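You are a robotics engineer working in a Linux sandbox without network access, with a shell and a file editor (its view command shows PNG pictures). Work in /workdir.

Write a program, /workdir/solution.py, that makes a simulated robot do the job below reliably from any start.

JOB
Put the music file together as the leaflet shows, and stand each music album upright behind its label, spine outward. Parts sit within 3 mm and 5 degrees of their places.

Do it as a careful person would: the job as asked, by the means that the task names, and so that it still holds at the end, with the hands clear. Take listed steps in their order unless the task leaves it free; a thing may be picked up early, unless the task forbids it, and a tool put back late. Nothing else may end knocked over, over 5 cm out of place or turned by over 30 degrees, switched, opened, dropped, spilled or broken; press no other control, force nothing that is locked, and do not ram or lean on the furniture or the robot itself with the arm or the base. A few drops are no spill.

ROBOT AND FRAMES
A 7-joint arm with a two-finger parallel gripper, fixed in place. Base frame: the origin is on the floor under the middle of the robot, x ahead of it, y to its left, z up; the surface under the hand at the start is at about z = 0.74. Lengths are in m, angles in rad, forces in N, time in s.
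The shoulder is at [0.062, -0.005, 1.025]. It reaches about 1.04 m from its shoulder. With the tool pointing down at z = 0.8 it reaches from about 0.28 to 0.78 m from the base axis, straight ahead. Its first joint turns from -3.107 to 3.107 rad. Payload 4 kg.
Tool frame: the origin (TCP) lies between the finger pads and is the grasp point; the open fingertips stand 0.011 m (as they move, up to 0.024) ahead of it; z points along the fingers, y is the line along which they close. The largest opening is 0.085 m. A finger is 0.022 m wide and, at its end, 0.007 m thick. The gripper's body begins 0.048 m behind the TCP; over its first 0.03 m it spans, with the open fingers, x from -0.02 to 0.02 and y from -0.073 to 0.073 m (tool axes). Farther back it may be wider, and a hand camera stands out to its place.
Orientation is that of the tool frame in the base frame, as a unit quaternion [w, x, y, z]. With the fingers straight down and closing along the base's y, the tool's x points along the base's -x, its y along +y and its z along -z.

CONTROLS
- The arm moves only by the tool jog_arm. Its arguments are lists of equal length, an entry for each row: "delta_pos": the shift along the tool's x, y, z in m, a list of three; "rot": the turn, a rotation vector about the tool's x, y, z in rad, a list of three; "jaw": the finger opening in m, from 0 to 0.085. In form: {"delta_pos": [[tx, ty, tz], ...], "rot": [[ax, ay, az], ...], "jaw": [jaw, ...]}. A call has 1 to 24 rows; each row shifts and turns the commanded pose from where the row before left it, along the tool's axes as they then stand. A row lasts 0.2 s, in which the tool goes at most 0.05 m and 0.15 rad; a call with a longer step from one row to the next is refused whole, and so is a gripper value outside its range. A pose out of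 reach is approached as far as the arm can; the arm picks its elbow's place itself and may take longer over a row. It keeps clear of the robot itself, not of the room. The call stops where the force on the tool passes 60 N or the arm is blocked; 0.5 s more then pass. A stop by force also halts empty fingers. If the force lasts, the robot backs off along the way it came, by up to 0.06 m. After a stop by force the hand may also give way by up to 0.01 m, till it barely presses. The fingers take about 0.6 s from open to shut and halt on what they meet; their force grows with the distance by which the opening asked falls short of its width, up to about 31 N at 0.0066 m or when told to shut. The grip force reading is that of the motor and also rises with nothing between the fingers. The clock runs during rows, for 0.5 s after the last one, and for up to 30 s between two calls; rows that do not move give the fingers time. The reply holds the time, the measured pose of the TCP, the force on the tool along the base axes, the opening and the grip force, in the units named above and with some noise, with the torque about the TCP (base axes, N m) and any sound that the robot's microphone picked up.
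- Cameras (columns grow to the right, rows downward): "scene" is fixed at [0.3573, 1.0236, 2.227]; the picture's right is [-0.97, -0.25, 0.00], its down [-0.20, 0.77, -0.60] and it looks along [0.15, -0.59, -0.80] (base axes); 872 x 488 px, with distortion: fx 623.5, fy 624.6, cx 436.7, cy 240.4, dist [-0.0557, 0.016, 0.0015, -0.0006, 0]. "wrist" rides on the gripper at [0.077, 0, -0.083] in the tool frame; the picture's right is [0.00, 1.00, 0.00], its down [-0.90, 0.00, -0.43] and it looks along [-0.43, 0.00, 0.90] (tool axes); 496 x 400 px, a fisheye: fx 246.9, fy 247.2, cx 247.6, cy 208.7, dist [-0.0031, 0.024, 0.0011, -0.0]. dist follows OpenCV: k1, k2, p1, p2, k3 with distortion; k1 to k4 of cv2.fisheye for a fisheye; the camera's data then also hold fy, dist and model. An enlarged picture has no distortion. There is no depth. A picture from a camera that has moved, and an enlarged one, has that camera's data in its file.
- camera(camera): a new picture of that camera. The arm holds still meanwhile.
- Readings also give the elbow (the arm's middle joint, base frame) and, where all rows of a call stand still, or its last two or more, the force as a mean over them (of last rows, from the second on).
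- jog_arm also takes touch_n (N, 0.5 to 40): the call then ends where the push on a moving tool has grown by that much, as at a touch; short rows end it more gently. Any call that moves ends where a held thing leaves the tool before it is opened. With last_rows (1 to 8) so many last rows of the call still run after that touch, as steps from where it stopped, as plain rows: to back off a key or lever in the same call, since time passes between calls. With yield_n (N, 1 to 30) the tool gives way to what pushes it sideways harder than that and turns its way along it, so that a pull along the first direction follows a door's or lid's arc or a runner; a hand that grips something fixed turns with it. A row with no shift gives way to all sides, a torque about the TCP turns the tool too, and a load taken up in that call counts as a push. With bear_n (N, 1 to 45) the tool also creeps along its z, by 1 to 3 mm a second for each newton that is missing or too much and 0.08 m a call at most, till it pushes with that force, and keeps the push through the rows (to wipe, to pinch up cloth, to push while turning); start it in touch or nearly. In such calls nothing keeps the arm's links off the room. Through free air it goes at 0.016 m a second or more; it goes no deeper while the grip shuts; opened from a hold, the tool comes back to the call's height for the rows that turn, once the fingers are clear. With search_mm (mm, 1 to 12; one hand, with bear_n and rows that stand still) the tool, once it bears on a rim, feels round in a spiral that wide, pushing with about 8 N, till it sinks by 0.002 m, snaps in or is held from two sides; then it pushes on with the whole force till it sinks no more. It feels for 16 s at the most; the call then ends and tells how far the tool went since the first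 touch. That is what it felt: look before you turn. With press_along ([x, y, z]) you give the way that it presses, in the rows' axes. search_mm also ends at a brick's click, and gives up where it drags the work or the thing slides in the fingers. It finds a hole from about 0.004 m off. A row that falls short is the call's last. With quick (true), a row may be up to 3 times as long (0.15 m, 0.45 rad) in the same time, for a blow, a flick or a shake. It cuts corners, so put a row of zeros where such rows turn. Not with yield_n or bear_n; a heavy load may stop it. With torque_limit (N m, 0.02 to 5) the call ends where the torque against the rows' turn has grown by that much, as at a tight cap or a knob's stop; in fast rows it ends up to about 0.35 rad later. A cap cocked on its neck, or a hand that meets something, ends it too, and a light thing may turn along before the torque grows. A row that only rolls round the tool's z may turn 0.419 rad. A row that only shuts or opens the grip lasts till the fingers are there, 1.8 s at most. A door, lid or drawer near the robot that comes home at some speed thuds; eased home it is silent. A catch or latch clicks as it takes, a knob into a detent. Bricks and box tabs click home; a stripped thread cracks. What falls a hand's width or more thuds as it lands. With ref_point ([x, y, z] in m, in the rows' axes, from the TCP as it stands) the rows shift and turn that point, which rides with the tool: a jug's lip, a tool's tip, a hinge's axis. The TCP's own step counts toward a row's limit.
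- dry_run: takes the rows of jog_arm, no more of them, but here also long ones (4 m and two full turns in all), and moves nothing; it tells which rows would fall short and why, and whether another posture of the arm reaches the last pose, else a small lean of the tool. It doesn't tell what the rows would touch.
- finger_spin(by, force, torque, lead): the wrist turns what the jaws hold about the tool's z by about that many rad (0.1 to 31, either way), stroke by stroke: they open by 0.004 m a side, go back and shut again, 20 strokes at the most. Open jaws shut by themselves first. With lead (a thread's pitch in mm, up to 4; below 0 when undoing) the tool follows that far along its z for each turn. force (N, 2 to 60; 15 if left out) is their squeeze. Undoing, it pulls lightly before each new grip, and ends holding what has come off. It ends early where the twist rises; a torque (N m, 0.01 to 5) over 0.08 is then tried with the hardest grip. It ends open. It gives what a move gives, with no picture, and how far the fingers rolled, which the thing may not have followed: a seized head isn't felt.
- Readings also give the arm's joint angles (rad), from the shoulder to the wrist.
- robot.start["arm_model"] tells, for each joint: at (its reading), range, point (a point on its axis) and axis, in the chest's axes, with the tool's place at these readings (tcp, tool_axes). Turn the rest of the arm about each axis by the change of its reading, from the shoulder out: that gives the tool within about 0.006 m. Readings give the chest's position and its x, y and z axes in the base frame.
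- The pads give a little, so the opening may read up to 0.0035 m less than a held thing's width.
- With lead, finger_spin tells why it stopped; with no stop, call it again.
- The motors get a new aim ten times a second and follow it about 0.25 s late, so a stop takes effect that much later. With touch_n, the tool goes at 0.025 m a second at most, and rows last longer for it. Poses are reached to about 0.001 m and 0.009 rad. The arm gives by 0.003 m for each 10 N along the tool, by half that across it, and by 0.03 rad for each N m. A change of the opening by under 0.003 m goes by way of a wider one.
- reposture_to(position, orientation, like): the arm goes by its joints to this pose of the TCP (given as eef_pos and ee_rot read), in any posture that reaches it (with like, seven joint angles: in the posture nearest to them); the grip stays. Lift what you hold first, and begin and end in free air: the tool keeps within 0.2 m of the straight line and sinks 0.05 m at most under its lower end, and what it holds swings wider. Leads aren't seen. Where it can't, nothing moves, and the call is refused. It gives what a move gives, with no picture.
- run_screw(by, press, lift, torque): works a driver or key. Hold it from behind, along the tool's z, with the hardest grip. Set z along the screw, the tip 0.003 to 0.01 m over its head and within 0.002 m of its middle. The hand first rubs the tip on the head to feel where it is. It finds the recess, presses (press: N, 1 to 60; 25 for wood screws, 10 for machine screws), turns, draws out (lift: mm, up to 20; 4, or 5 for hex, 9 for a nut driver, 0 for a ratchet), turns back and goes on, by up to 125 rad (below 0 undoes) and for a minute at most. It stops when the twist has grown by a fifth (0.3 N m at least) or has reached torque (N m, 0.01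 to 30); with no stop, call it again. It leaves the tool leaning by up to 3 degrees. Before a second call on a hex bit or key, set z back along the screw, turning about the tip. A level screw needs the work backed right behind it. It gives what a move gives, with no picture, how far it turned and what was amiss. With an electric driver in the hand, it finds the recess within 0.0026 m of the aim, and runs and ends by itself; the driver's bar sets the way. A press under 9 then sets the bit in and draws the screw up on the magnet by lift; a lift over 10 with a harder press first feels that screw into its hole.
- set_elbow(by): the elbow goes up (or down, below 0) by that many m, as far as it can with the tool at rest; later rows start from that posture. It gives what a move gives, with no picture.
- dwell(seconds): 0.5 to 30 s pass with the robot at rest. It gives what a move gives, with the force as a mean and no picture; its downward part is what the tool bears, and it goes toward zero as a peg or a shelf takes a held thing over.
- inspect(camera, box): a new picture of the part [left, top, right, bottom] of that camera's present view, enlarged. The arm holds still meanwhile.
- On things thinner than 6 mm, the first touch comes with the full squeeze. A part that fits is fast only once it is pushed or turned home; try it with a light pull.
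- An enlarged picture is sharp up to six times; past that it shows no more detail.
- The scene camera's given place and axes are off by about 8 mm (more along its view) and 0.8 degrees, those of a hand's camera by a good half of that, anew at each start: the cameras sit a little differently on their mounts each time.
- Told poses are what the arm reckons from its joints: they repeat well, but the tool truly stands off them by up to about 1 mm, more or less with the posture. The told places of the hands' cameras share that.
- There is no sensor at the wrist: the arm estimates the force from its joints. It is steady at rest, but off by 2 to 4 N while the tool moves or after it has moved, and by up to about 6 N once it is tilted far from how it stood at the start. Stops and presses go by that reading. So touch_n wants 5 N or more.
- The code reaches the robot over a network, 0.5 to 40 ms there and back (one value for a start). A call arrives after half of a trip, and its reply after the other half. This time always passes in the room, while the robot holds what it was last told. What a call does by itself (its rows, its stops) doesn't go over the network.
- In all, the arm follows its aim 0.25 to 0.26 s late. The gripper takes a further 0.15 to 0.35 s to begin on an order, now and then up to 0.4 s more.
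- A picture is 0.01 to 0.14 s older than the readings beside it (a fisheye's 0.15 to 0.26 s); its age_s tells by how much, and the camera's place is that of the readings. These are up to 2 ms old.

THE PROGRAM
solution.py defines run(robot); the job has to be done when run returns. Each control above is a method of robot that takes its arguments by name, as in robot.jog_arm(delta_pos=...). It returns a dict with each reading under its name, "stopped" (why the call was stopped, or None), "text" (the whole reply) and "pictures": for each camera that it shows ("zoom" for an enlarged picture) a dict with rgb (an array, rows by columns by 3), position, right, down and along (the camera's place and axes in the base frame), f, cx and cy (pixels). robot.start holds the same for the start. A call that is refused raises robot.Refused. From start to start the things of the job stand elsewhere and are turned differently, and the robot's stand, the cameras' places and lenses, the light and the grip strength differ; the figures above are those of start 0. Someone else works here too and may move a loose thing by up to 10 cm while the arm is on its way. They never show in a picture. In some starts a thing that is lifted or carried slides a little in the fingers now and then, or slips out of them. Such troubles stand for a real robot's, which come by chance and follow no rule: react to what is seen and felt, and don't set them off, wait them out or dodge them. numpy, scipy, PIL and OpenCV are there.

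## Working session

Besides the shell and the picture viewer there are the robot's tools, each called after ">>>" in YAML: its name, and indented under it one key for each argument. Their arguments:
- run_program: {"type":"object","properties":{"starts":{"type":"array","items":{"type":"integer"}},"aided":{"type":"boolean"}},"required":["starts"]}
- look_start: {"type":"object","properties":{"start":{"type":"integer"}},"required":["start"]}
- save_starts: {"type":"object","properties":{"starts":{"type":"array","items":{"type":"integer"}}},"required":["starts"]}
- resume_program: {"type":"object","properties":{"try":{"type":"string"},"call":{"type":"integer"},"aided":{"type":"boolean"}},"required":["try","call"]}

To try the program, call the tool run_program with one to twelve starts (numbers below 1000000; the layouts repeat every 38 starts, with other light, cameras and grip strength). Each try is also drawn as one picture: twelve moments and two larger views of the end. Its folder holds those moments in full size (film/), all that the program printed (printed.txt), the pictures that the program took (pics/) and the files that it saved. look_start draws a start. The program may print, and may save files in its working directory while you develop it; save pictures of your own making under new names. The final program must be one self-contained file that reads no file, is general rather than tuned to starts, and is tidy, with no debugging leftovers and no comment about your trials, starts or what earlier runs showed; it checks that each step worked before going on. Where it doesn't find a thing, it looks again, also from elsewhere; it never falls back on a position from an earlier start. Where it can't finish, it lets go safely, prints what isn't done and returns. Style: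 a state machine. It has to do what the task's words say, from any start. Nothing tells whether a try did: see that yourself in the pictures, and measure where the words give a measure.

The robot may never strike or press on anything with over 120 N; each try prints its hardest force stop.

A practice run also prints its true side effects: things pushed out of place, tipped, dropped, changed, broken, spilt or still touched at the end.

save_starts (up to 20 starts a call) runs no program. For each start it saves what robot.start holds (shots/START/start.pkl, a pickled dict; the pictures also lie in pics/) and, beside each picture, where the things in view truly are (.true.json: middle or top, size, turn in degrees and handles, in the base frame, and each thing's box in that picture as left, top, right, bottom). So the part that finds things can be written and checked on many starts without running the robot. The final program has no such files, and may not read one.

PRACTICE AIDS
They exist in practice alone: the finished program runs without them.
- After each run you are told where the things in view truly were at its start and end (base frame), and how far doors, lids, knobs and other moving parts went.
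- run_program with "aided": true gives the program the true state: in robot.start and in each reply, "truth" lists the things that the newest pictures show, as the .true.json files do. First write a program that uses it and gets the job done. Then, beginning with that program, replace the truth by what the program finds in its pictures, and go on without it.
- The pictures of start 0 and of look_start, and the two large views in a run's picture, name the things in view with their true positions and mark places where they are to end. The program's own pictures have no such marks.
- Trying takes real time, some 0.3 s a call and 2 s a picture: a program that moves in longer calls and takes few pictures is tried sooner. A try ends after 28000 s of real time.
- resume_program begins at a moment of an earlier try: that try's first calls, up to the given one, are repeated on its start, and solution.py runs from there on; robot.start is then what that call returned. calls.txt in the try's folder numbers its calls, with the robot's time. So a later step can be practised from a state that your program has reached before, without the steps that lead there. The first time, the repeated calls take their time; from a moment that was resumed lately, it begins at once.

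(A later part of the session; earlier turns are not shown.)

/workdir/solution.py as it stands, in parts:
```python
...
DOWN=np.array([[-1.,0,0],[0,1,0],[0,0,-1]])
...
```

View /workdir/pics/m0.png

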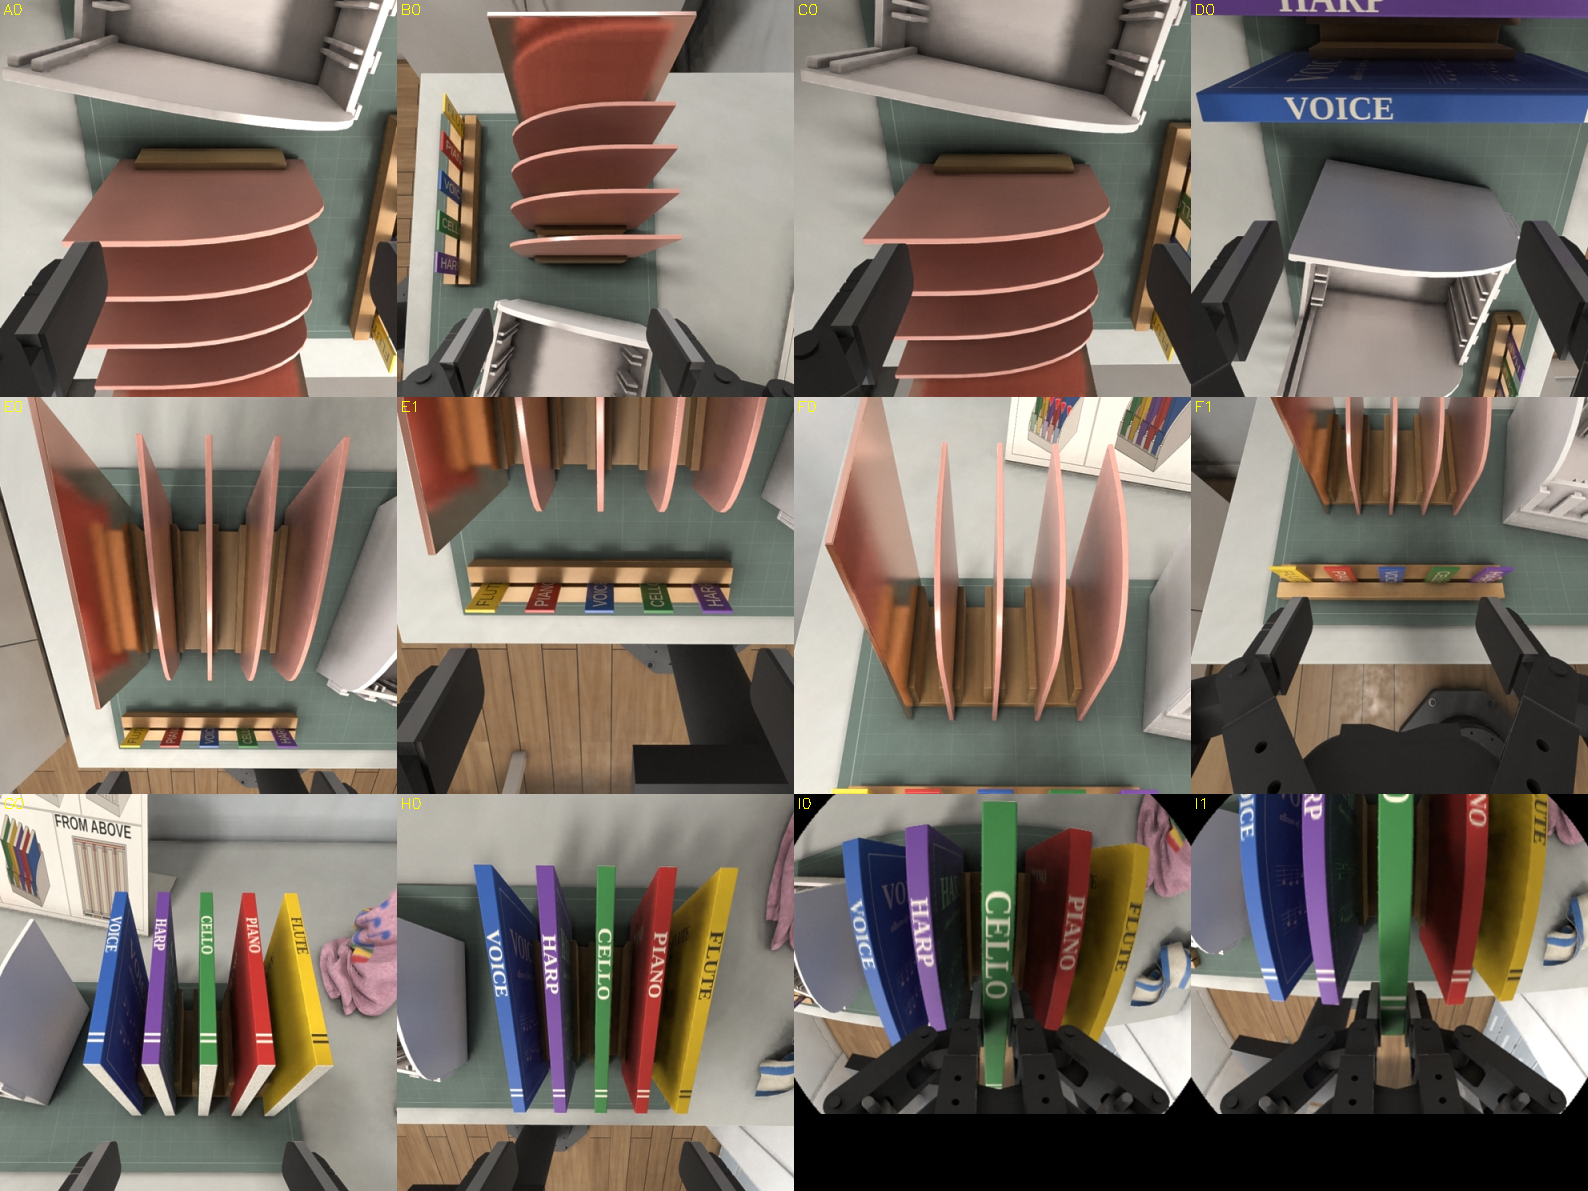

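View /workdir/pics/m1.png

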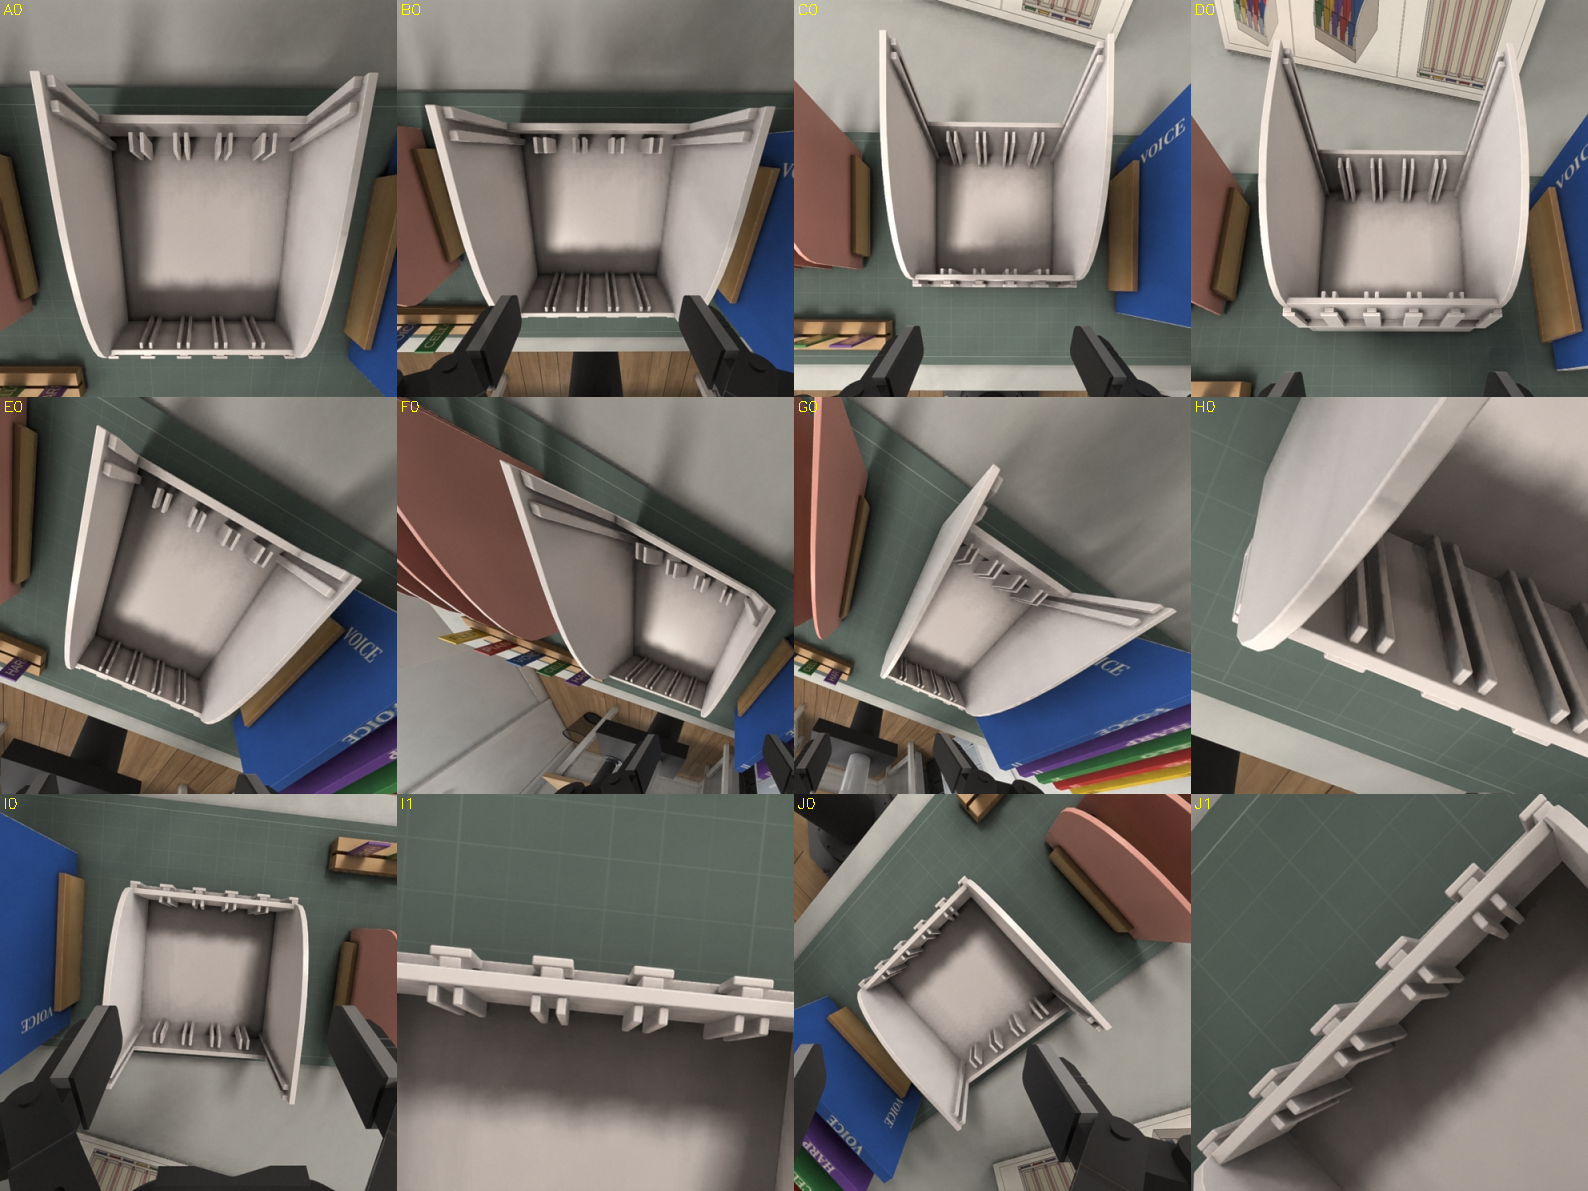

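View /workdir/pics/m2.png

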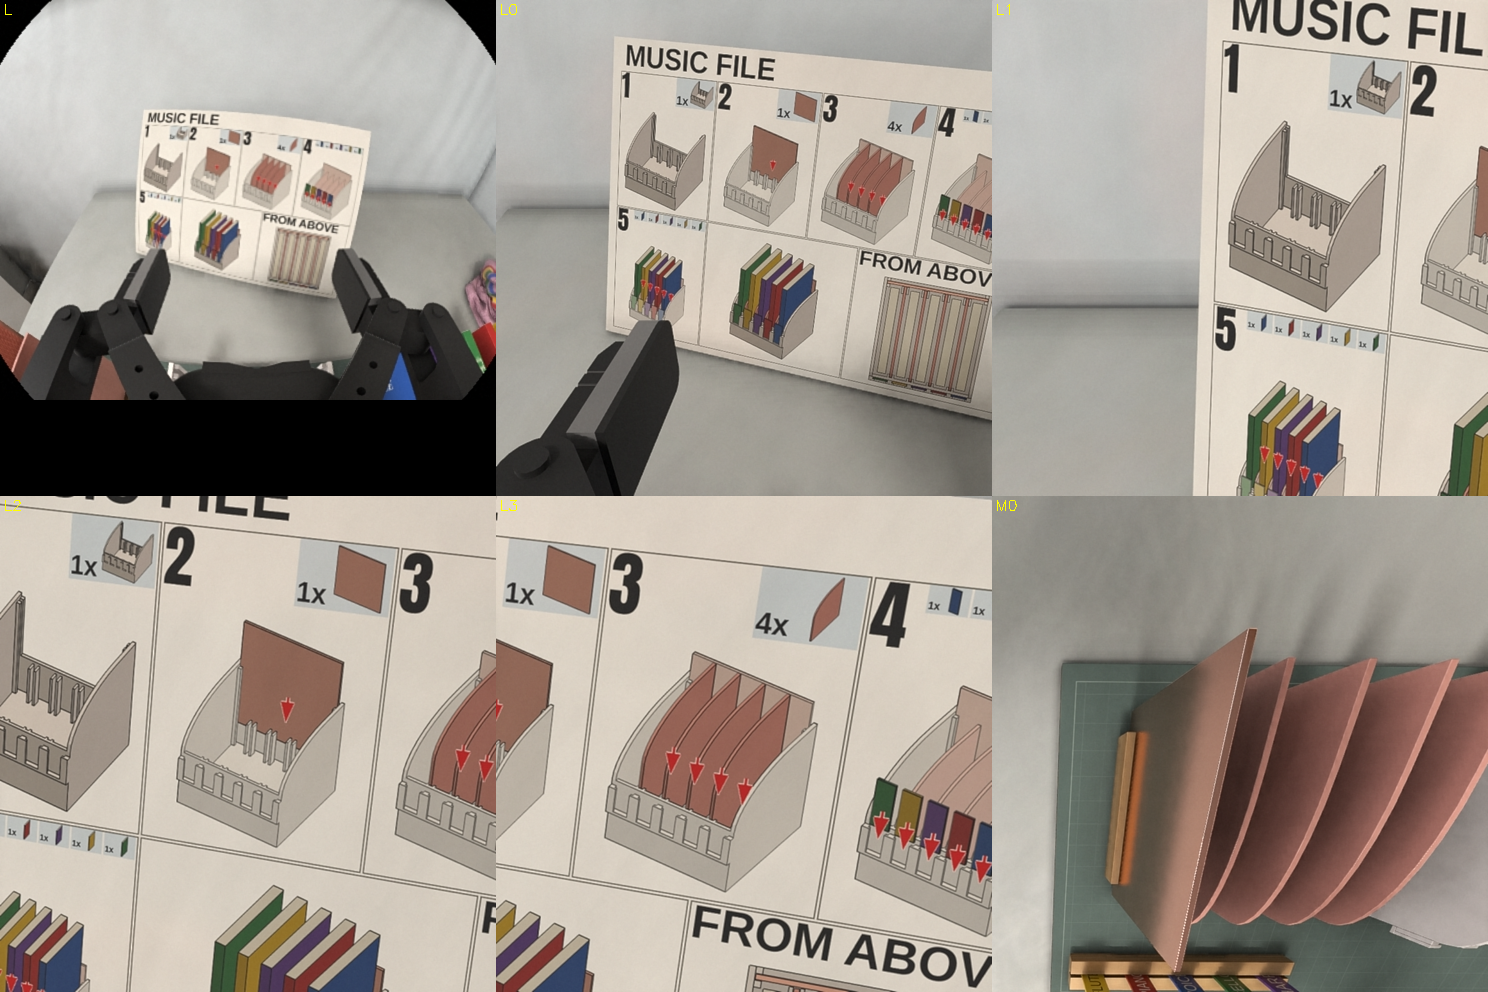

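```bash
cd /workdir; python3 - <<'E'
import json,glob
for s in range(38):
    T=json.load(open(glob.glob(f'shots/{s}/pics/*scene*.true.json')[0]))['things']
    f=[t for t in T if t['name']=='music file']
    print(s,f[0]['centre'][:2] if f else None,end='; ')
E
cat runs/009_start0/printed.txt | tail -30 | cut -c1-260; cat runs/009_start0/calls.txt | head -5 | cut -c1-200
```

```text
0 [0.624, 0.0]; 1 None; 2 [0.574, 0.05]; 3 None; 4 [0.674, -0.05]; 5 None; 6 [0.624, 0.05]; 7 None; 8 [0.574, 0.0]; 9 [0.524, -0.05]; 10 None; 11 None; 12 None; 13 None; 14 [0.674, -0.1]; 15 [0.574, 0.05]; 16 None; 17 [0.524, -0.05]; 18 None; 19 None; 20 None; 21 None; 22 [0.674, 0.05]; 23 None; 24 None; 25 None; 26 None; 27 None; 28 None; 29 None; 30 None; 31 None; 32 [0.574, 0.05]; 33 None; 34 None; 35 [0.624, -0.05]; 36 [0.624, 0.05]; 37 None; joint angles: [-0.391, 0.801, 0.136, 1.031, -0.094, 1.319, 0.513]
elbow: [0.3381, -0.1201, 1.3171]
chest position: [-0.0, 0.0001, 1.0248]
chest axes: [[1.0, 0.0, -0.0001], [0.0, 1.0, 0.0], [0.0001, 0.0, 1.0]]
stops so far: 4, the hardest at 67 N
{'name': 'music album', 'centre': [0.606, -0.264, 0.856], 'size': [0.014, 0.148, 0.21], 'yaw': -90.0, 'tilt': 90, 'foot_top_z': [0.782, 0.93]}
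{'name': 'music album', 'centre': [0.606, -0.264, 0.856], 'size': [0.014, 0.148, 0.21], 'yaw': -90.0, 'tilt': 90, 'foot_top_z': [0.782, 0.93]}
go [ 0.605 -0.265  0.9  ] err mm [-1.2  0.5 -1.5] deg [-0.23  0.46  0.23] F [0.9, -0.7, -1.0] w 0.014 j [-0.391, 0.824, 0.133, 1.08, -0.096, 1.246, 0.517]
grip 0.035 0.0356 0.0 [-0.8, -0.4, -0.1] 75.7
go [ 0.515 -0.265  0.901] err mm [-2.1  0.5 -2.2] deg [0.23 0.34 0.34] F [-0.7, -0.3, -0.4] w 0.0356 j [-0.457, 0.642, 0.124, 1.44, -0.084, 1.072, 0.602]
grip 0.0 0.014 30.5 [-0.3, 0.4, -0.8] 78.2
go [ 0.515 -0.265  0.93 ] err mm [-1.3  0.9 -2.1] deg [-0.11  1.03  0.11] F [-0.6, -1.0, -4.9] w 0.014 j [-0.447, 0.616, 0.131, 1.388, -0.072, 1.157, 0.586]
t: 80.4
eef_pos: [0.5135, -0.2644, 0.9278]
ee_rot: [-0.002, 1.0, 0.0, -0.004]
contact_force: [-0.7, -0.5, -5.2]
mean force: [-0.71, -0.62, -5.21]
moment: [0.01, 0.25, -0.12]
gripper_width: 0.014
grip_force: 30.6
joint angles: [-0.454, 0.613, 0.129, 1.395, -0.079, 1.15, 0.593]
elbow: [0.2761, -0.111, 1.3693]
chest position: [-0.0, 0.0001, 1.0248]
chest axes: [[1.0, 0.0, -0.0001], [0.0, 1.0, 0.0], [0.0001, 0.0, 1.0]]
stops so far: 4, the hardest at 67 N
{'name': 'music album', 'centre': [0.605, -0.264, 0.855], 'size': [0.014, 0.148, 0.21], 'yaw': -90.0, 'tilt': 91, 'foot_top_z': [0.78, 0.931]}
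{'name': 'music album', 'centre': [0.605, -0.264, 0.855], 'size': [0.014, 0.148, 0.21], 'yaw': -90.0, 'tilt': 91, 'foot_top_z': [0.78, 0.931]}
{'name': 'music album', 'centre': [0.605, -0.264, 0.855], 'size': [0.014, 0.148, 0.21], 'yaw': -90.0, 'tilt': 91, 'foot_top_z': [0.78, 0.931]}
go [ 0.515 -0.265  0.905] err mm [-1.5  0.3 -2.7] deg [0.11 0.46 0.11] F [0.3, -1.3, -3.4] w 0.014 j [-0.456, 0.641, 0.126, 1.431, -0.082, 1.084, 0.595]
grip 0.035 0.0356 0.1 [-1.3, -1.2, -0.3] 87.9
1 1.3 s jog_arm
2 10.6 s reposture_to
3 10.6 s dry_run
4 10.7 s dry_run
5 10.7 s dry_run
```

```bash
cd /workdir; python3 - <<'E'
import json,glob
for s in range(38):
    T=[]
    for f in glob.glob(f'shots/{s}/pics/*.true.json'): T+=json.load(open(f))['things']
    f=[t for t in T if t['name']=='music file']
    print(s,f[0]['centre'][:2] if f else None,end='; ')
print()
print(set(t['name'] for t in T))
E
```

```text
0 [0.624, 0.0]; 1 None; 2 [0.574, 0.05]; 3 None; 4 [0.674, -0.05]; 5 None; 6 [0.624, 0.05]; 7 None; 8 [0.574, 0.0]; 9 [0.524, -0.05]; 10 None; 11 None; 12 None; 13 None; 14 [0.674, -0.1]; 15 [0.574, 0.05]; 16 None; 17 [0.524, -0.05]; 18 None; 19 None; 20 None; 21 None; 22 [0.674, 0.05]; 23 None; 24 None; 25 None; 26 None; 27 None; 28 None; 29 None; 30 None; 31 None; 32 [0.574, 0.05]; 33 None; 34 None; 35 [0.624, -0.05]; 36 [0.624, 0.05]; 37 None; 
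{'file label', 'music album', 'label strip', 'file divider', 'mirror panel'}
```

```bash
cd /workdir; python3 - <<'E'
import json,glob,collections
C=collections.Counter()
for s in range(38):
    T=[]
    for f in glob.glob(f'shots/{s}/pics/*.true.json'): T+=json.load(open(f))['things']
    f=[t for t in T if t['name']=='mirror panel']
    C.update(set(t['name'] for t in T))
    print(s,(round(f[0]['centre'][0]-0.011,3),round(f[0]['centre'][1]-0.338,3)) if f else None,end='; ')
print()
print(C)
for s in range(38):
    for f in glob.glob(f'shots/{s}/pics/*.true.json'):
        for t in json.load(open(f))['things']:
            if t['name'] not in ('file label', 'music album', 'file divider', 'mirror panel','music file'): print(s,t)
E
```

```text
0 (0.624, 0.0); 1 (0.624, -0.05); 2 (0.574, 0.05); 3 (0.574, 0.1); 4 (0.674, -0.05); 5 (0.574, -0.1); 6 (0.624, 0.05); 7 (0.674, 0.05); 8 (0.574, 0.0); 9 (0.524, -0.05); 10 (0.624, 0.0); 11 (0.574, 0.1); 12 (0.674, 0.0); 13 (0.574, 0.05); 14 (0.674, -0.1); 15 (0.574, 0.05); 16 (0.574, 0.05); 17 (0.524, -0.05); 18 (0.674, -0.05); 19 (0.524, 0.05); 20 (0.674, -0.05); 21 (0.574, 0.05); 22 (0.674, 0.05); 23 (0.624, -0.05); 24 (0.574, 0.1); 25 (0.574, 0.05); 26 (0.624, 0.05); 27 (0.574, 0.1); 28 (0.674, 0.0); 29 (0.674, 0.0); 30 (0.574, 0.1); 31 (0.624, 0.1); 32 (0.574, 0.05); 33 (0.624, -0.1); 34 (0.674, 0.0); 35 (0.624, -0.05); 36 (0.624, 0.05); 37 (0.674, 0.05); 
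Counter({'file label': 38, 'music album': 38, 'file divider': 38, 'mirror panel': 38, 'music file': 13, 'book block': 13, 'label strip': 11})
1 {'name': 'book block', 'centre': [0.605, -0.315, 0.772], 'size': [0.214, 0.15, 0.051], 'yaw': -90.0, 'tilt': 0, 'foot_top_z': [0.747, 0.798], 'box': [206, 242, 295, 310]}
1 {'name': 'book block', 'centre': [0.605, -0.315, 0.772], 'size': [0.214, 0.15, 0.051], 'yaw': -90.0, 'tilt': 0, 'foot_top_z': [0.747, 0.798], 'box': [450, 389, 534, 437]}
3 {'name': 'book block', 'centre': [0.555, -0.165, 0.772], 'size': [0.214, 0.15, 0.051], 'yaw': -90.0, 'tilt': 0, 'foot_top_z': [0.747, 0.798], 'box': [178, 166, 260, 259]}
3 {'name': 'book block', 'centre': [0.555, -0.165, 0.772], 'size': [0.214, 0.15, 0.051], 'yaw': -90.0, 'tilt': 0, 'foot_top_z': [0.747, 0.798], 'box': [479, 208, 586, 279]}
5 {'name': 'book block', 'centre': [0.555, -0.365, 0.772], 'size': [0.214, 0.15, 0.051], 'yaw': -90.0, 'tilt': 0, 'foot_top_z': [0.747, 0.798], 'box': [157, 205, 255, 277]}
5 {'name': 'book block', 'centre': [0.555, -0.365, 0.772], 'size': [0.214, 0.15, 0.051], 'yaw': -90.0, 'tilt': 0, 'foot_top_z': [0.747, 0.798], 'box': [522, 193, 573, 260]}
7 {'name': 'book block', 'centre': [0.655, -0.215, 0.772], 'size': [0.214, 0.15, 0.051], 'yaw': -90.0, 'tilt': 0, 'foot_top_z': [0.747, 0.798], 'box': [230, 212, 345, 294]}
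7 {'name': 'book block', 'centre': [0.655, -0.215, 0.772], 'size': [0.214, 0.15, 0.051], 'yaw': -90.0, 'tilt': 0, 'foot_top_z': [0.747, 0.798], 'box': [453, 188, 506, 240]}
10 {'name': 'book block', 'centre': [0.605, -0.265, 0.772], 'size': [0.214, 0.15, 0.051], 'yaw': -90.0, 'tilt': 0, 'foot_top_z': [0.747, 0.798], 'box': [153, 206, 267, 288]}
10 {'name': 'book block', 'centre': [0.605, -0.265, 0.772], 'size': [0.214, 0.15, 0.051], 'yaw': -90.0, 'tilt': 0, 'foot_top_z': [0.747, 0.798], 'box': [469, 206, 510, 240]}
11 {'name': 'book block', 'centre': [0.555, -0.165, 0.772], 'size': [0.214, 0.15, 0.051], 'yaw': -90.0, 'tilt': 0, 'foot_top_z': [0.747, 0.798], 'box': [227, 181, 327, 265]}
11 {'name': 'book block', 'centre': [0.555, -0.165, 0.772], 'size': [0.214, 0.15, 0.051], 'yaw': -90.0, 'tilt': 0, 'foot_top_z': [0.747, 0.798], 'box': [393, 185, 452, 211]}
12 {'name': 'label strip', 'centre': [0.52, 0.26, 0.757], 'size': [0.036, 0.24, 0.02], 'yaw': 0.0, 'tilt': 0, 'foot_top_z': [0.747, 0.767], 'box': [167, 239, 299, 261]}
12 {'name': 'label strip', 'centre': [0.52, 0.26, 0.757], 'size': [0.036, 0.24, 0.02], 'yaw': 0.0, 'tilt': 0, 'foot_top_z': [0.747, 0.767], 'box': [364, 166, 388, 228]}
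13 {'name': 'label strip', 'centre': [0.42, 0.31, 0.757], 'size': [0.036, 0.24, 0.02], 'yaw': 0.0, 'tilt': 0, 'foot_top_z': [0.747, 0.767], 'box': [219, 125, 362, 152]}
13 {'name': 'label strip', 'centre': [0.42, 0.31, 0.757], 'size': [0.036, 0.24, 0.02], 'yaw': 0.0, 'tilt': 0, 'foot_top_z': [0.747, 0.767], 'box': [291, 216, 354, 288]}
16 {'name': 'label strip', 'centre': [0.42, 0.31, 0.757], 'size': [0.036, 0.24, 0.02], 'yaw': 0.0, 'tilt': 0, 'foot_top_z': [0.747, 0.767], 'box': [204, 124, 349, 149]}
16 {'name': 'label strip', 'centre': [0.42, 0.31, 0.757], 'size': [0.036, 0.24, 0.02], 'yaw': 0.0, 'tilt': 0, 'foot_top_z': [0.747, 0.767], 'box': [369, 186, 403, 256]}
18 {'name': 'book block', 'centre': [0.655, -0.315, 0.772], 'size': [0.214, 0.15, 0.051], 'yaw': -90.0, 'tilt': 0, 'foot_top_z': [0.747, 0.798], 'box': [145, 200, 257, 290]}
18 {'name': 'book block', 'centre': [0.655, -0.315, 0.772], 'size': [0.214, 0.15, 0.051], 'yaw': -90.0, 'tilt': 0, 'foot_top_z': [0.747, 0.798], 'box': [493, 190, 545, 252]}
19 {'name': 'label strip', 'centre': [0.37, 0.31, 0.757], 'size': [0.036, 0.24, 0.02], 'yaw': 0.0, 'tilt': 0, 'foot_top_z': [0.747, 0.767], 'box': [166, 154, 320, 179]}
19 {'name': 'label strip', 'centre': [0.37, 0.31, 0.757], 'size': [0.036, 0.24, 0.02], 'yaw': 0.0, 'tilt': 0, 'foot_top_z': [0.747, 0.767], 'box': [229, 249, 329, 324]}
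20 {'name': 'label strip', 'centre': [0.52, 0.21, 0.757], 'size': [0.036, 0.24, 0.02], 'yaw': 0.0, 'tilt': 0, 'foot_top_z': [0.747, 0.767], 'box': [200, 135, 345, 161]}
20 {'name': 'label strip', 'centre': [0.52, 0.21, 0.757], 'size': [0.036, 0.24, 0.02], 'yaw': 0.0, 'tilt': 0, 'foot_top_z': [0.747, 0.767], 'box': [332, 183, 365, 246]}
21 {'name': 'label strip', 'centre': [0.42, 0.31, 0.757], 'size': [0.036, 0.24, 0.02], 'yaw': 0.0, 'tilt': 0, 'foot_top_z': [0.747, 0.767], 'box': [253, 135, 409, 169]}
21 {'name': 'label strip', 'centre': [0.42, 0.31, 0.757], 'size': [0.036, 0.24, 0.02], 'yaw': 0.0, 'tilt': 0, 'foot_top_z': [0.747, 0.767], 'box': [366, 174, 395, 239]}
23 {'name': 'book block', 'centre': [0.605, -0.315, 0.772], 'size': [0.214, 0.15, 0.051], 'yaw': -90.0, 'tilt': 0, 'foot_top_z': [0.747, 0.798], 'box': [179, 222, 272, 295]}
23 {'name': 'book block', 'centre': [0.605, -0.315, 0.772], 'size': [0.214, 0.15, 0.051], 'yaw': -90.0, 'tilt': 0, 'foot_top_z': [0.747, 0.798], 'box': [442, 188, 495, 233]}
24 {'name': 'label strip', 'centre': [0.42, 0.36, 0.757], 'size': [0.036, 0.24, 0.02], 'yaw': 0.0, 'tilt': 0, 'foot_top_z': [0.747, 0.767], 'box': [176, 182, 325, 206]}
24 {'name': 'label strip', 'centre': [0.42, 0.36, 0.757], 'size': [0.036, 0.24, 0.02], 'yaw': 0.0, 'tilt': 0, 'foot_top_z': [0.747, 0.767], 'box': [341, 185, 375, 250]}
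25 {'name': 'label strip', 'centre': [0.42, 0.31, 0.757], 'size': [0.036, 0.24, 0.02], 'yaw': 0.0, 'tilt': 0, 'foot_top_z': [0.747, 0.767], 'box': [174, 175, 311, 198]}
25 {'name': 'label strip', 'centre': [0.42, 0.31, 0.757], 'size': [0.036, 0.24, 0.02], 'yaw': 0.0, 'tilt': 0, 'foot_top_z': [0.747, 0.767], 'box': [344, 198, 384, 260]}
26 {'name': 'book block', 'centre': [0.605, -0.215, 0.772], 'size': [0.214, 0.15, 0.051], 'yaw': -90.0, 'tilt': 0, 'foot_top_z': [0.747, 0.798], 'box': [218, 205, 305, 277]}
26 {'name': 'book block', 'centre': [0.605, -0.215, 0.772], 'size': [0.214, 0.15, 0.051], 'yaw': -90.0, 'tilt': 0, 'foot_top_z': [0.747, 0.798], 'box': [441, 214, 465, 234]}
27 {'name': 'label strip', 'centre': [0.42, 0.36, 0.757], 'size': [0.036, 0.24, 0.02], 'yaw': 0.0, 'tilt': 0, 'foot_top_z': [0.747, 0.767], 'box': [191, 127, 346, 153]}
27 {'name': 'label strip', 'centre': [0.42, 0.36, 0.757], 'size': [0.036, 0.24, 0.02], 'yaw': 0.0, 'tilt': 0, 'foot_top_z': [0.747, 0.767], 'box': [322, 188, 372, 261]}
28 {'name': 'book block', 'centre': [0.655, -0.265, 0.772], 'size': [0.214, 0.15, 0.051], 'yaw': -90.0, 'tilt': 0, 'foot_top_z': [0.747, 0.798], 'box': [225, 221, 324, 300]}
28 {'name': 'book block', 'centre': [0.655, -0.265, 0.772], 'size': [0.214, 0.15, 0.051], 'yaw': -90.0, 'tilt': 0, 'foot_top_z': [0.747, 0.798], 'box': [461, 182, 516, 235]}
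29 {'name': 'book block', 'centre': [0.655, -0.265, 0.772], 'size': [0.214, 0.15, 0.051], 'yaw': -90.0, 'tilt': 0, 'foot_top_z': [0.747, 0.798], 'box': [152, 227, 259, 302]}
29 {'name': 'book block', 'centre': [0.655, -0.265, 0.772], 'size': [0.214, 0.15, 0.051], 'yaw': -90.0, 'tilt': 0, 'foot_top_z': [0.747, 0.798], 'box': [464, 213, 505, 245]}
30 {'name': 'book block', 'centre': [0.555, -0.165, 0.772], 'size': [0.214, 0.15, 0.051], 'yaw': -90.0, 'tilt': 0, 'foot_top_z': [0.747, 0.798], 'box': [183, 174, 291, 262]}
30 {'name': 'book block', 'centre': [0.555, -0.165, 0.772], 'size': [0.214, 0.15, 0.051], 'yaw': -90.0, 'tilt': 0, 'foot_top_z': [0.747, 0.798], 'box': [454, 207, 506, 255]}
31 {'name': 'label strip', 'centre': [0.47, 0.36, 0.757], 'size': [0.036, 0.24, 0.02], 'yaw': 0.0, 'tilt': 0, 'foot_top_z': [0.747, 0.767], 'box': [201, 151, 355, 179]}
31 {'name': 'label strip', 'centre': [0.47, 0.36, 0.757], 'size': [0.036, 0.24, 0.02], 'yaw': 0.0, 'tilt': 0, 'foot_top_z': [0.747, 0.767], 'box': [355, 178, 385, 241]}
34 {'name': 'book block', 'centre': [0.655, -0.265, 0.772], 'size': [0.214, 0.15, 0.051], 'yaw': -90.0, 'tilt': 0, 'foot_top_z': [0.747, 0.798], 'box': [207, 270, 306, 339]}
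34 {'name': 'book block', 'centre': [0.655, -0.265, 0.772], 'size': [0.214, 0.15, 0.051], 'yaw': -90.0, 'tilt': 0, 'foot_top_z': [0.747, 0.798], 'box': [450, 384, 525, 424]}
37 {'name': 'label strip', 'centre': [0.52, 0.31, 0.757], 'size': [0.036, 0.24, 0.02], 'yaw': 0.0, 'tilt': 0, 'foot_top_z': [0.747, 0.767], 'box': [215, 199, 336, 220]}
37 {'name': 'label strip', 'centre': [0.52, 0.31, 0.757], 'size': [0.036, 0.24, 0.02], 'yaw': 0.0, 'tilt': 0, 'foot_top_z': [0.747, 0.767], 'box': [302, 233, 380, 304]}
```

```bash
mkdir -p /workdir/dev/x && cd /workdir && cat > dev/x/core.py <<'E'
import numpy as np, cv2, pickle
from scipy.spatial.transform import Rotation as Rot
np.set_printoptions(precision=2,suppress=True,linewidth=200)
def T(x=0,y=0,z=0):
    M=np.eye(4); M[:3,3]=np.array([x,y,z])*1e-3; return M
def RV(v):
    M=np.eye(4); M[:3,:3]=Rot.from_rotvec(v).as_matrix(); return M
def Rx(a): return RV([np.radians(a),0,0])
def Ry(a): return RV([0,np.radians(a),0])
def Rz(a): return RV([0,0,np.radians(a)])
inv=np.linalg.inv
FLIP=Rx(180); DOWN=Ry(180)
SH=np.array([0.062,-0.005,1.025])
def reach(P): return np.linalg.norm(P[:3,3]-0.3095*P[:3,2]-SH)
def vec(M): return np.r_[M[:3,3]*1e3,np.degrees(Rot.from_matrix(M[:3,:3]).as_rotvec())]
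def diff(A,B): return np.r_[(A[:3,3]-B[:3,3])*1e3,np.degrees(Rot.from_matrix(A[:3,:3]@B[:3,:3].T).as_rotvec())]
class Arm:
    def __init__(s,robot):
        s.r=robot; s.jaw=0.085; s.take(robot.start); s.aim=s.pose.copy(); s.hook=None; s.verbose=True
    def take(s,o):
        s.o=o
        if 'eef_pos' in o:
            q=o['ee_rot']; s.pose=np.eye(4); s.pose[:3,:3]=Rot.from_quat([q[1],q[2],q[3],q[0]]).as_matrix(); s.pose[:3,3]=o['eef_pos']
            s.F=np.array(o.get('mean force',o['contact_force'])); s.w=o['gripper_width']
        if getattr(s,'hook',None): s.hook(o)
        return o
    def move(s,*W,jaw=None,step=0.045,turn=0.14,rest=0,tag='',**kw):
        if jaw is not None: s.jaw=jaw
        P=[s.aim]
        for B in W:
            A=P[-1]; d=B[:3,3]-A[:3,3]; rv=Rot.from_matrix(A[:3,:3].T@B[:3,:3]).as_rotvec()
            n=int(max(1,np.ceil(np.linalg.norm(d)/step-1e-6),np.ceil(np.linalg.norm(rv)/turn-1e-6)))
            for i in range(1,n+1):
                M=A@RV(rv*i/n); M[:3,3]=A[:3,3]+d*i/n; P.append(M)
        P+=[P[-1]]*rest
        D=[inv(a)@b for a,b in zip(P,P[1:])]
        for i in range(0,len(D),24):
            C=D[i:i+24]
            o=s.take(s.r.jog_arm(delta_pos=[m[:3,3].tolist() for m in C],rot=[Rot.from_matrix(m[:3,:3]).as_rotvec().tolist() for m in C],jaw=[s.jaw]*len(C),**kw))
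            s.aim=P[min(i+24,len(D))]
            if o['stopped']: print('STOP',tag,o['stopped']); break
        e=diff(s.pose,P[-1])
        bad=bool(o['stopped']) or np.linalg.norm(e[:3])>8
        if bad: s.aim=s.pose.copy()
        if s.verbose or bad: print(f"{o['t']:.0f}",tag,np.round(P[-1][:3,3]*1e3),'err',e,'F',s.F,'w',s.w,'j',np.array(o['joint angles']),'r %.3f'%reach(P[-1]))
        return not bad
    def grip(s,w):
        s.jaw=w; o=s.take(s.r.jog_arm(delta_pos=[[0,0,0]],rot=[[0,0,0]],jaw=[w])); return s.w
    def repo(s,P,like=None):
        x,y,z,w=Rot.from_matrix(P[:3,:3]).as_quat()
        o=s.take(s.r.reposture_to(position=P[:3,3].tolist(),orientation=[w,x,y,z],**({} if like is None else dict(like=like))))
        s.aim=P.copy(); print(f"{o['t']:.0f}",'repo',diff(s.pose,P),o['joint angles'],o['stopped'])
    def wait(s,t=0.5): return s.take(s.r.dwell(seconds=t))
    def cam(s,name=None,c='wrist',box=None):
        o=s.r.camera(camera=c) if box is None else s.r.inspect(camera=c,box=[int(v) for v in box])
        pc=o['pictures'][c if box is None else 'zoom']; s.take(o)
        if name:
            pickle.dump(dict(pic=pc,pose=s.pose,truth=o.get('truth'),w=s.w),open(name+'.pkl','wb')); cv2.imwrite(name+'.png',np.ascontiguousarray(pc['rgb'][...,::-1]))
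        return pc
def at(P,x=0,y=0,z=0): return T(x,y,z)@P
def pull(P,r=0.715):
    P=P.copy(); u=P[:3,3]-0.3095*P[:3,2]-SH; u[2]=0; u/=np.linalg.norm(u)
    while reach(P)>r: P[:3,3]-=u*0.002
    return P
E
cat dev/x/core.py - > solution.py <<'E'
class W: pass
def run(robot):
    a=Arm(robot); w=W(); w.things=[]; w.held=None
    def hook(o):
        for t in o.get('truth') or []:
            c=np.array(t['centre']); L=[u for u in w.things if u['name']==t['name']]
            n={'file divider':4,'file label':5,'music album':5}.get(t['name'],1)
            if w.held is not None and t['name']==w.held['name'] and np.linalg.norm(c-(a.pose@w.hc)[:3])<0.015: u=w.held
            else:
                u=min(L,key=lambda u:np.linalg.norm(c-u['centre'])) if L else None
                if u is None or (len(L)<n and np.linalg.norm(c-u['centre'])>0.01): w.things.append(dict(t)); continue
            d=np.linalg.norm(c-u['centre'])
            if u is not w.held and (d>0.0015 or abs(t['yaw']-u['yaw'])>0.5): print('   MOVED',t['name'],u['centre'],'->',t['centre'],t['yaw'],t['tilt'])
            u.update(t)
            if u is w.held:
                h=inv(a.pose)@np.r_[c,1]
                if np.linalg.norm(h-w.hc)>0.0025: print('   SLID',(h-w.hc)[:3]*1e3,t['yaw'],t['tilt']); w.hc=h
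        if 'sound' in o.get('text','') or 'heard' in o.get('text',''): print('   TEXT',[l for l in o['text'].split('\n') if 'sound' in l or 'heard' in l])
    a.hook=hook; hook(robot.start)
    def get(n): return [u for u in w.things if u['name']==n]
    def hold(u): w.held=u; w.hc=inv(a.pose)@np.r_[u['centre'],1]
    pan=get('mirror panel')[0]; F0=T(pan['centre'][0]*1e3-11,pan['centre'][1]*1e3-338,747)
    def FILE():
        f=get('music file')
        if not f: return F0
        f=f[0]; return T(f['centre'][0]*1e3,f['centre'][1]*1e3,747)@Rz(f['yaw'])
    def look(name):
        a.wait(); a.cam(name); print('   seen',[t['name'][-5:] for t in a.o['truth']].count(' file'),len(a.o['truth']),'file',vec(FILE()))
    def insert(path,z0,z1,offs,tag):
        # path(z,dx,dy)-> tool pose
        a.verbose=False
        a.move(path(z0+6,0,0),step=0.02,rest=3); f0=a.F.copy(); ok=False
        for dx,dy in offs:
            a.move(path(z0+2,dx,dy),path(z0-4,dx,dy),step=0.003,rest=3)
            print('  ',tag,'try',dx,dy,'dF',a.F-f0,'err',diff(a.pose,path(z0-4,0,0)))
            if a.F[2]-f0[2]<5: ok=True; break
            a.move(path(z0+2,dx,dy))
        if ok:
            for z in np.linspace(z0-4,z1,max(2,int((z0-z1)/12)+1))[1:]:
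                a.move(path(z,dx,dy),step=0.006,rest=2); print('     z',round(z),'dF',a.F-f0,'err',diff(a.pose,path(z,dx,dy)))
                if a.F[2]-f0[2]>15: break
        a.verbose=True
        return ok
    a.repo(T(450,0,1100)@FLIP,[0,0.3,0,1.4,0,1.4,0])
    a.move(F0@T(-60,0,290)@Ry(-20)@FLIP); look('file0')
    # panel
    c=np.array(pan['centre'])*1e3; P=T(c[0],c[1],753); G=T(-8,0,128)@Ry(-15)@FLIP
    a.move(pull(at(P@G,z=120)),jaw=0.024,tag='over'); look('p0')
    a.move(at(P@G,x=-15,z=62),P@G,step=0.02,tag='at'); print(a.grip(0)); hold(pan); a.cam('p1')
    a.move(at(P@G,x=-10,z=35),step=0.015,tag='lift'); a.move(at(P@G,x=-70,z=170),tag='lift2'); look('p2')
    s=90 if FILE()[1,3]>=0 else -90
    def ppath(z,dx,dy):
        F=FILE_; lean=0
        while True:
            Q=F@T(82.8+dx,dy,z)@Ry(-lean)@Rz(s)@G
            if reach(Q)<0.728: return Q
            lean+=0.25
    FILE_=FILE()
    a.move(at(ppath(175,-40,0)),tag='carry'); look('p3'); FILE_=FILE()
    a.move(ppath(150,0,0),tag='hover'); look('p4'); FILE_=FILE()
    X=[(0,0),(1,0),(-1,0),(0,1),(0,-1),(1,1),(-1,-1),(1,-1),(-1,1),(2,0),(-2,0)]
    insert(ppath,137,12,X,'panel'); a.cam('p5'); print(pan); w.held=None
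    a.grip(0.02); a.move(at(a.aim,x=-3,z=60),tag='up'); print(pan)
    a.move(FILE()@T(-60,0,300)@Ry(-20)@FLIP); look('p6')
    # dividers
    for k,d in enumerate(sorted(get('file divider'),key=lambda d:d['centre'][1])):
        c=np.array(d['centre'])*1e3; P=T(c[0],c[1],753); G=T(5,0,119)@Ry(-20)@FLIP
        a.move(pull(at(P@G,z=130)),jaw=0.02,tag='over'); look(f'd{k}0')
        c=np.array(d['centre'])*1e3; P=T(c[0],c[1],753)
        a.move(at(P@G,z=40),P@G,step=0.02,tag='at'); print(a.grip(0)); hold(d); a.cam(f'd{k}1')
        a.move(at(P@G,x=-5,z=35),step=0.015,tag='lift'); a.move(at(P@G,x=-30,z=160),tag='lift2')
        y=-48+32*k
        def dpath(z,dx,dy): return FILE_@T(1.4+dx,y+dy,z)@G
        FILE_=FILE(); a.move(dpath(166,-30,0),tag='carry'); a.move(dpath(100,-10,0),tag='hover'); look(f'd{k}2'); FILE_=FILE()
        X=[(0,0),(0,1),(0,-1),(1,0),(-1,0),(1,1),(-1,-1),(1,-1),(-1,1),(0,2),(0,-2)]
        if insert(dpath,85,66,X,'div front'): insert(dpath,60,12,[(0,0),(0,1),(0,-1),(0,2),(0,-2)],'div rear')
        print(d); w.held=None
        a.grip(0.016); a.move(at(a.aim,z=90),tag='up'); print(d); look(f'd{k}3')
    # labels
    L=sorted(get('file label'),key=lambda d:d['centre'][1])
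    for k,(i,y) in enumerate([(0,0),(1,64),(2,-64),(3,-32),(4,32)]):
        d=L[i]; c=np.array(d['centre'])*1e3; P=T(c[0],c[1],753); G=T(0,0,71)@Rz(90)@FLIP
        a.move(at(P@G,z=150),jaw=0.02,tag='over'); a.move(at(P@G,z=40),tag='over'); look(f'l{k}0')
        c=np.array(d['centre'])*1e3; P=T(c[0],c[1],753)
        a.move(P@G,step=0.02,tag='at'); print(a.grip(0)); hold(d); a.cam(f'l{k}1')
        a.move(at(P@G,z=35),step=0.015,tag='lift')
        def lpath(z,dx,dy): return FILE_@T(-85+dx,y+dy,z)@G
        FILE_=FILE(); a.move(at(P@G,z=100),lpath(106,-25,0),tag='carry'); a.move(lpath(92,-4,0),tag='hover'); look(f'l{k}2'); FILE_=FILE()
        a.move(lpath(84,-2,0))
        X=[(0,0),(0,1),(0,-1),(1,0),(-1,0),(1,1),(-1,-1),(1,-1),(-1,1),(0,2),(0,-2)]
        insert(lambda z,dx,dy:lpath(min(z,84),dx,dy),80,48,X,'label'); w.held=None
        a.grip(0.012); a.move(at(a.aim,z=90),tag='up'); print(d)
    look('end')
E
```

```text
(no output)
```

>>> run_program:
  starts: [0]
  aided: true

```text
start 0: the program ran to its end; ended at 302 s after 282 calls; force stops 4, the hardest at 66 N; side effects: file mirror on the floor; picture: runs/010_start0/film.png
truly, at the start (base frame, m): mirror panel middle [0.635, 0.338, 0.833], turned 0.0 degrees; file divider middle [0.635, 0.299, 0.815], turned -90.0 degrees; file divider middle [0.635, 0.259, 0.815], turned -90.0 degrees; file divider middle [0.635, 0.219, 0.815], turned -90.0 degrees; file divider middle [0.635, 0.179, 0.815], turned -90.0 degrees; file label middle [0.47, 0.212, 0.784], turned -90.0 degrees; music album middle [0.605, -0.265, 0.827], turned -90.0 degrees; file label middle [0.47, 0.356, 0.784], turned -90.0 degrees; music album middle [0.605, -0.357, 0.827], turned -90.0 degrees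; file label middle [0.47, 0.164, 0.784], turned -90.0 degrees; music album middle [0.605, -0.219, 0.827], turned -90.0 degrees; file label middle [0.47, 0.308, 0.784], turned -90.0 degrees; music album middle [0.605, -0.311, 0.827], turned -90.0 degrees; file label middle [0.47, 0.26, 0.784], turned -90.0 degrees; music album middle [0.605, -0.173, 0.827], turned -90.0 degrees; music file middle [0.624, 0.0, 0.818], turned -90.0 degrees
truly, at the end (base frame, m): mirror panel middle [0.424, 0.064, 0.002], turned 113.0 degrees; file divider middle [0.67, 0.021, 0.911], turned 178.0 degrees; file divider middle [0.637, 0.019, 0.909], turned 179.0 degrees; file divider middle [0.525, 0.028, 0.814], turned -1.0 degrees; file divider middle [0.622, 0.006, 0.797], turned 179.0 degrees; file label middle [0.471, 0.213, 0.784], turned -90.0 degrees; music album middle [0.606, -0.264, 0.827], turned -90.0 degrees; file label middle [0.471, 0.357, 0.784], turned -90.0 degrees; music album middle [0.606, -0.356, 0.827], turned -90.0 degrees; file label middle [0.471, 0.165, 0.784], turned -90.0 degrees; music album middle [0.606, -0.218, 0.827], turned -90.0 degrees; file label middle [0.471, 0.309, 0.784], turned -90.0 degrees; music album middle [0.606, -0.31, 0.827], turned -90.0 degrees; file label middle [0.471, 0.261, 0.784], turned -90.0 degrees; music album middle [0.606, -0.172, 0.827], turned -90.0 degrees; music file middle [0.625, 0.007, 0.818], turned -91.0 degrees
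  -1.12  128.78]
   MOVED file divider [0.637, 0.019, 0.909] -> [0.67, 0.021, 0.911] 178.0 49
   MOVED file divider [0.67, 0.021, 0.911] -> [0.637, 0.019, 0.909] 179.0 49
   MOVED file divider [0.622, 0.006, 0.797] -> [0.525, 0.028, 0.814] -1.0 100
   MOVED file divider [0.525, 0.028, 0.814] -> [0.622, 0.006, 0.797] 179.0 90
   SLID [ 1.47 -2.58  0.69] -90.0 0
   MOVED file divider [0.637, 0.019, 0.909] -> [0.67, 0.021, 0.911] 178.0 49
   MOVED file divider [0.67, 0.021, 0.911] -> [0.637, 0.019, 0.909] 179.0 49
   MOVED file divider [0.622, 0.006, 0.797] -> [0.525, 0.028, 0.814] -1.0 100
   MOVED file divider [0.525, 0.028, 0.814] -> [0.622, 0.006, 0.797] 179.0 90
299  [658.  91. 866.] err [-184.18   -9.63   99.6    -1.58   -1.55  128.16] F [-0.5 -0.3 -0.8] w 0.0 j [ 0.93  1.29  2.15  1.76 -1.18  2.04 -3.06] r 0.623
     z 48 dF [-1.4  0.6  0.8] err [-184.18   -9.63   99.6    -1.58   -1.55  128.16]
   MOVED file divider [0.637, 0.019, 0.909] -> [0.67, 0.021, 0.911] 178.0 49
   MOVED file divider [0.67, 0.021, 0.911] -> [0.637, 0.019, 0.909] 179.0 49
   MOVED file divider [0.622, 0.006, 0.797] -> [0.525, 0.028, 0.814] -1.0 100
   MOVED file divider [0.525, 0.028, 0.814] -> [0.622, 0.006, 0.797] 179.0 90
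   MOVED file divider [0.637, 0.019, 0.909] -> [0.67, 0.021, 0.911] 178.0 49
   MOVED file divider [0.67, 0.021, 0.911] -> [0.637, 0.019, 0.909] 179.0 49
   MOVED file divider [0.622, 0.006, 0.797] -> [0.525, 0.028, 0.814] -1.0 100
   MOVED file divider [0.525, 0.028, 0.814] -> [0.622, 0.006, 0.797] 179.0 90
301 up [ 474.   82. 1056.] err [ -0.8   -1.   -79.2    0.05  -0.15   0.  ] F [-0.3 -0.2 -2.5] w 0.012 j [ 0.93  1.27  2.15  1.74 -1.16  2.05 -3.06] r 0.534
{'name': 'file label', 'centre': [0.471, 0.357, 0.784], 'size': [0.024, 0.003, 0.062], 'yaw': -90.0, 'tilt': 0, 'foot_top_z': [0.753, 0.815]}
   MOVED file divider [0.637, 0.019, 0.909] -> [0.67, 0.021, 0.911] 178.0 49
   MOVED file divider [0.67, 0.021, 0.911] -> [0.637, 0.019, 0.909] 179.0 49
   MOVED file divider [0.622, 0.006, 0.797] -> [0.525, 0.028, 0.814] -1.0 100
   MOVED file divider [0.525, 0.028, 0.814] -> [0.622, 0.006, 0.797] 179.0 90
   MOVED file divider [0.637, 0.019, 0.909] -> [0.67, 0.021, 0.911] 178.0 49
   MOVED file divider [0.67, 0.021, 0.911] -> [0.637, 0.019, 0.909] 179.0 49
   MOVED file divider [0.622, 0.006, 0.797] -> [0.525, 0.028, 0.814] -1.0 100
   MOVED file divider [0.525, 0.028, 0.814] -> [0.622, 0.006, 0.797] 179.0 90
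   seen 1 16 file [625.   7. 747.  -0.  -0. -91.]
```

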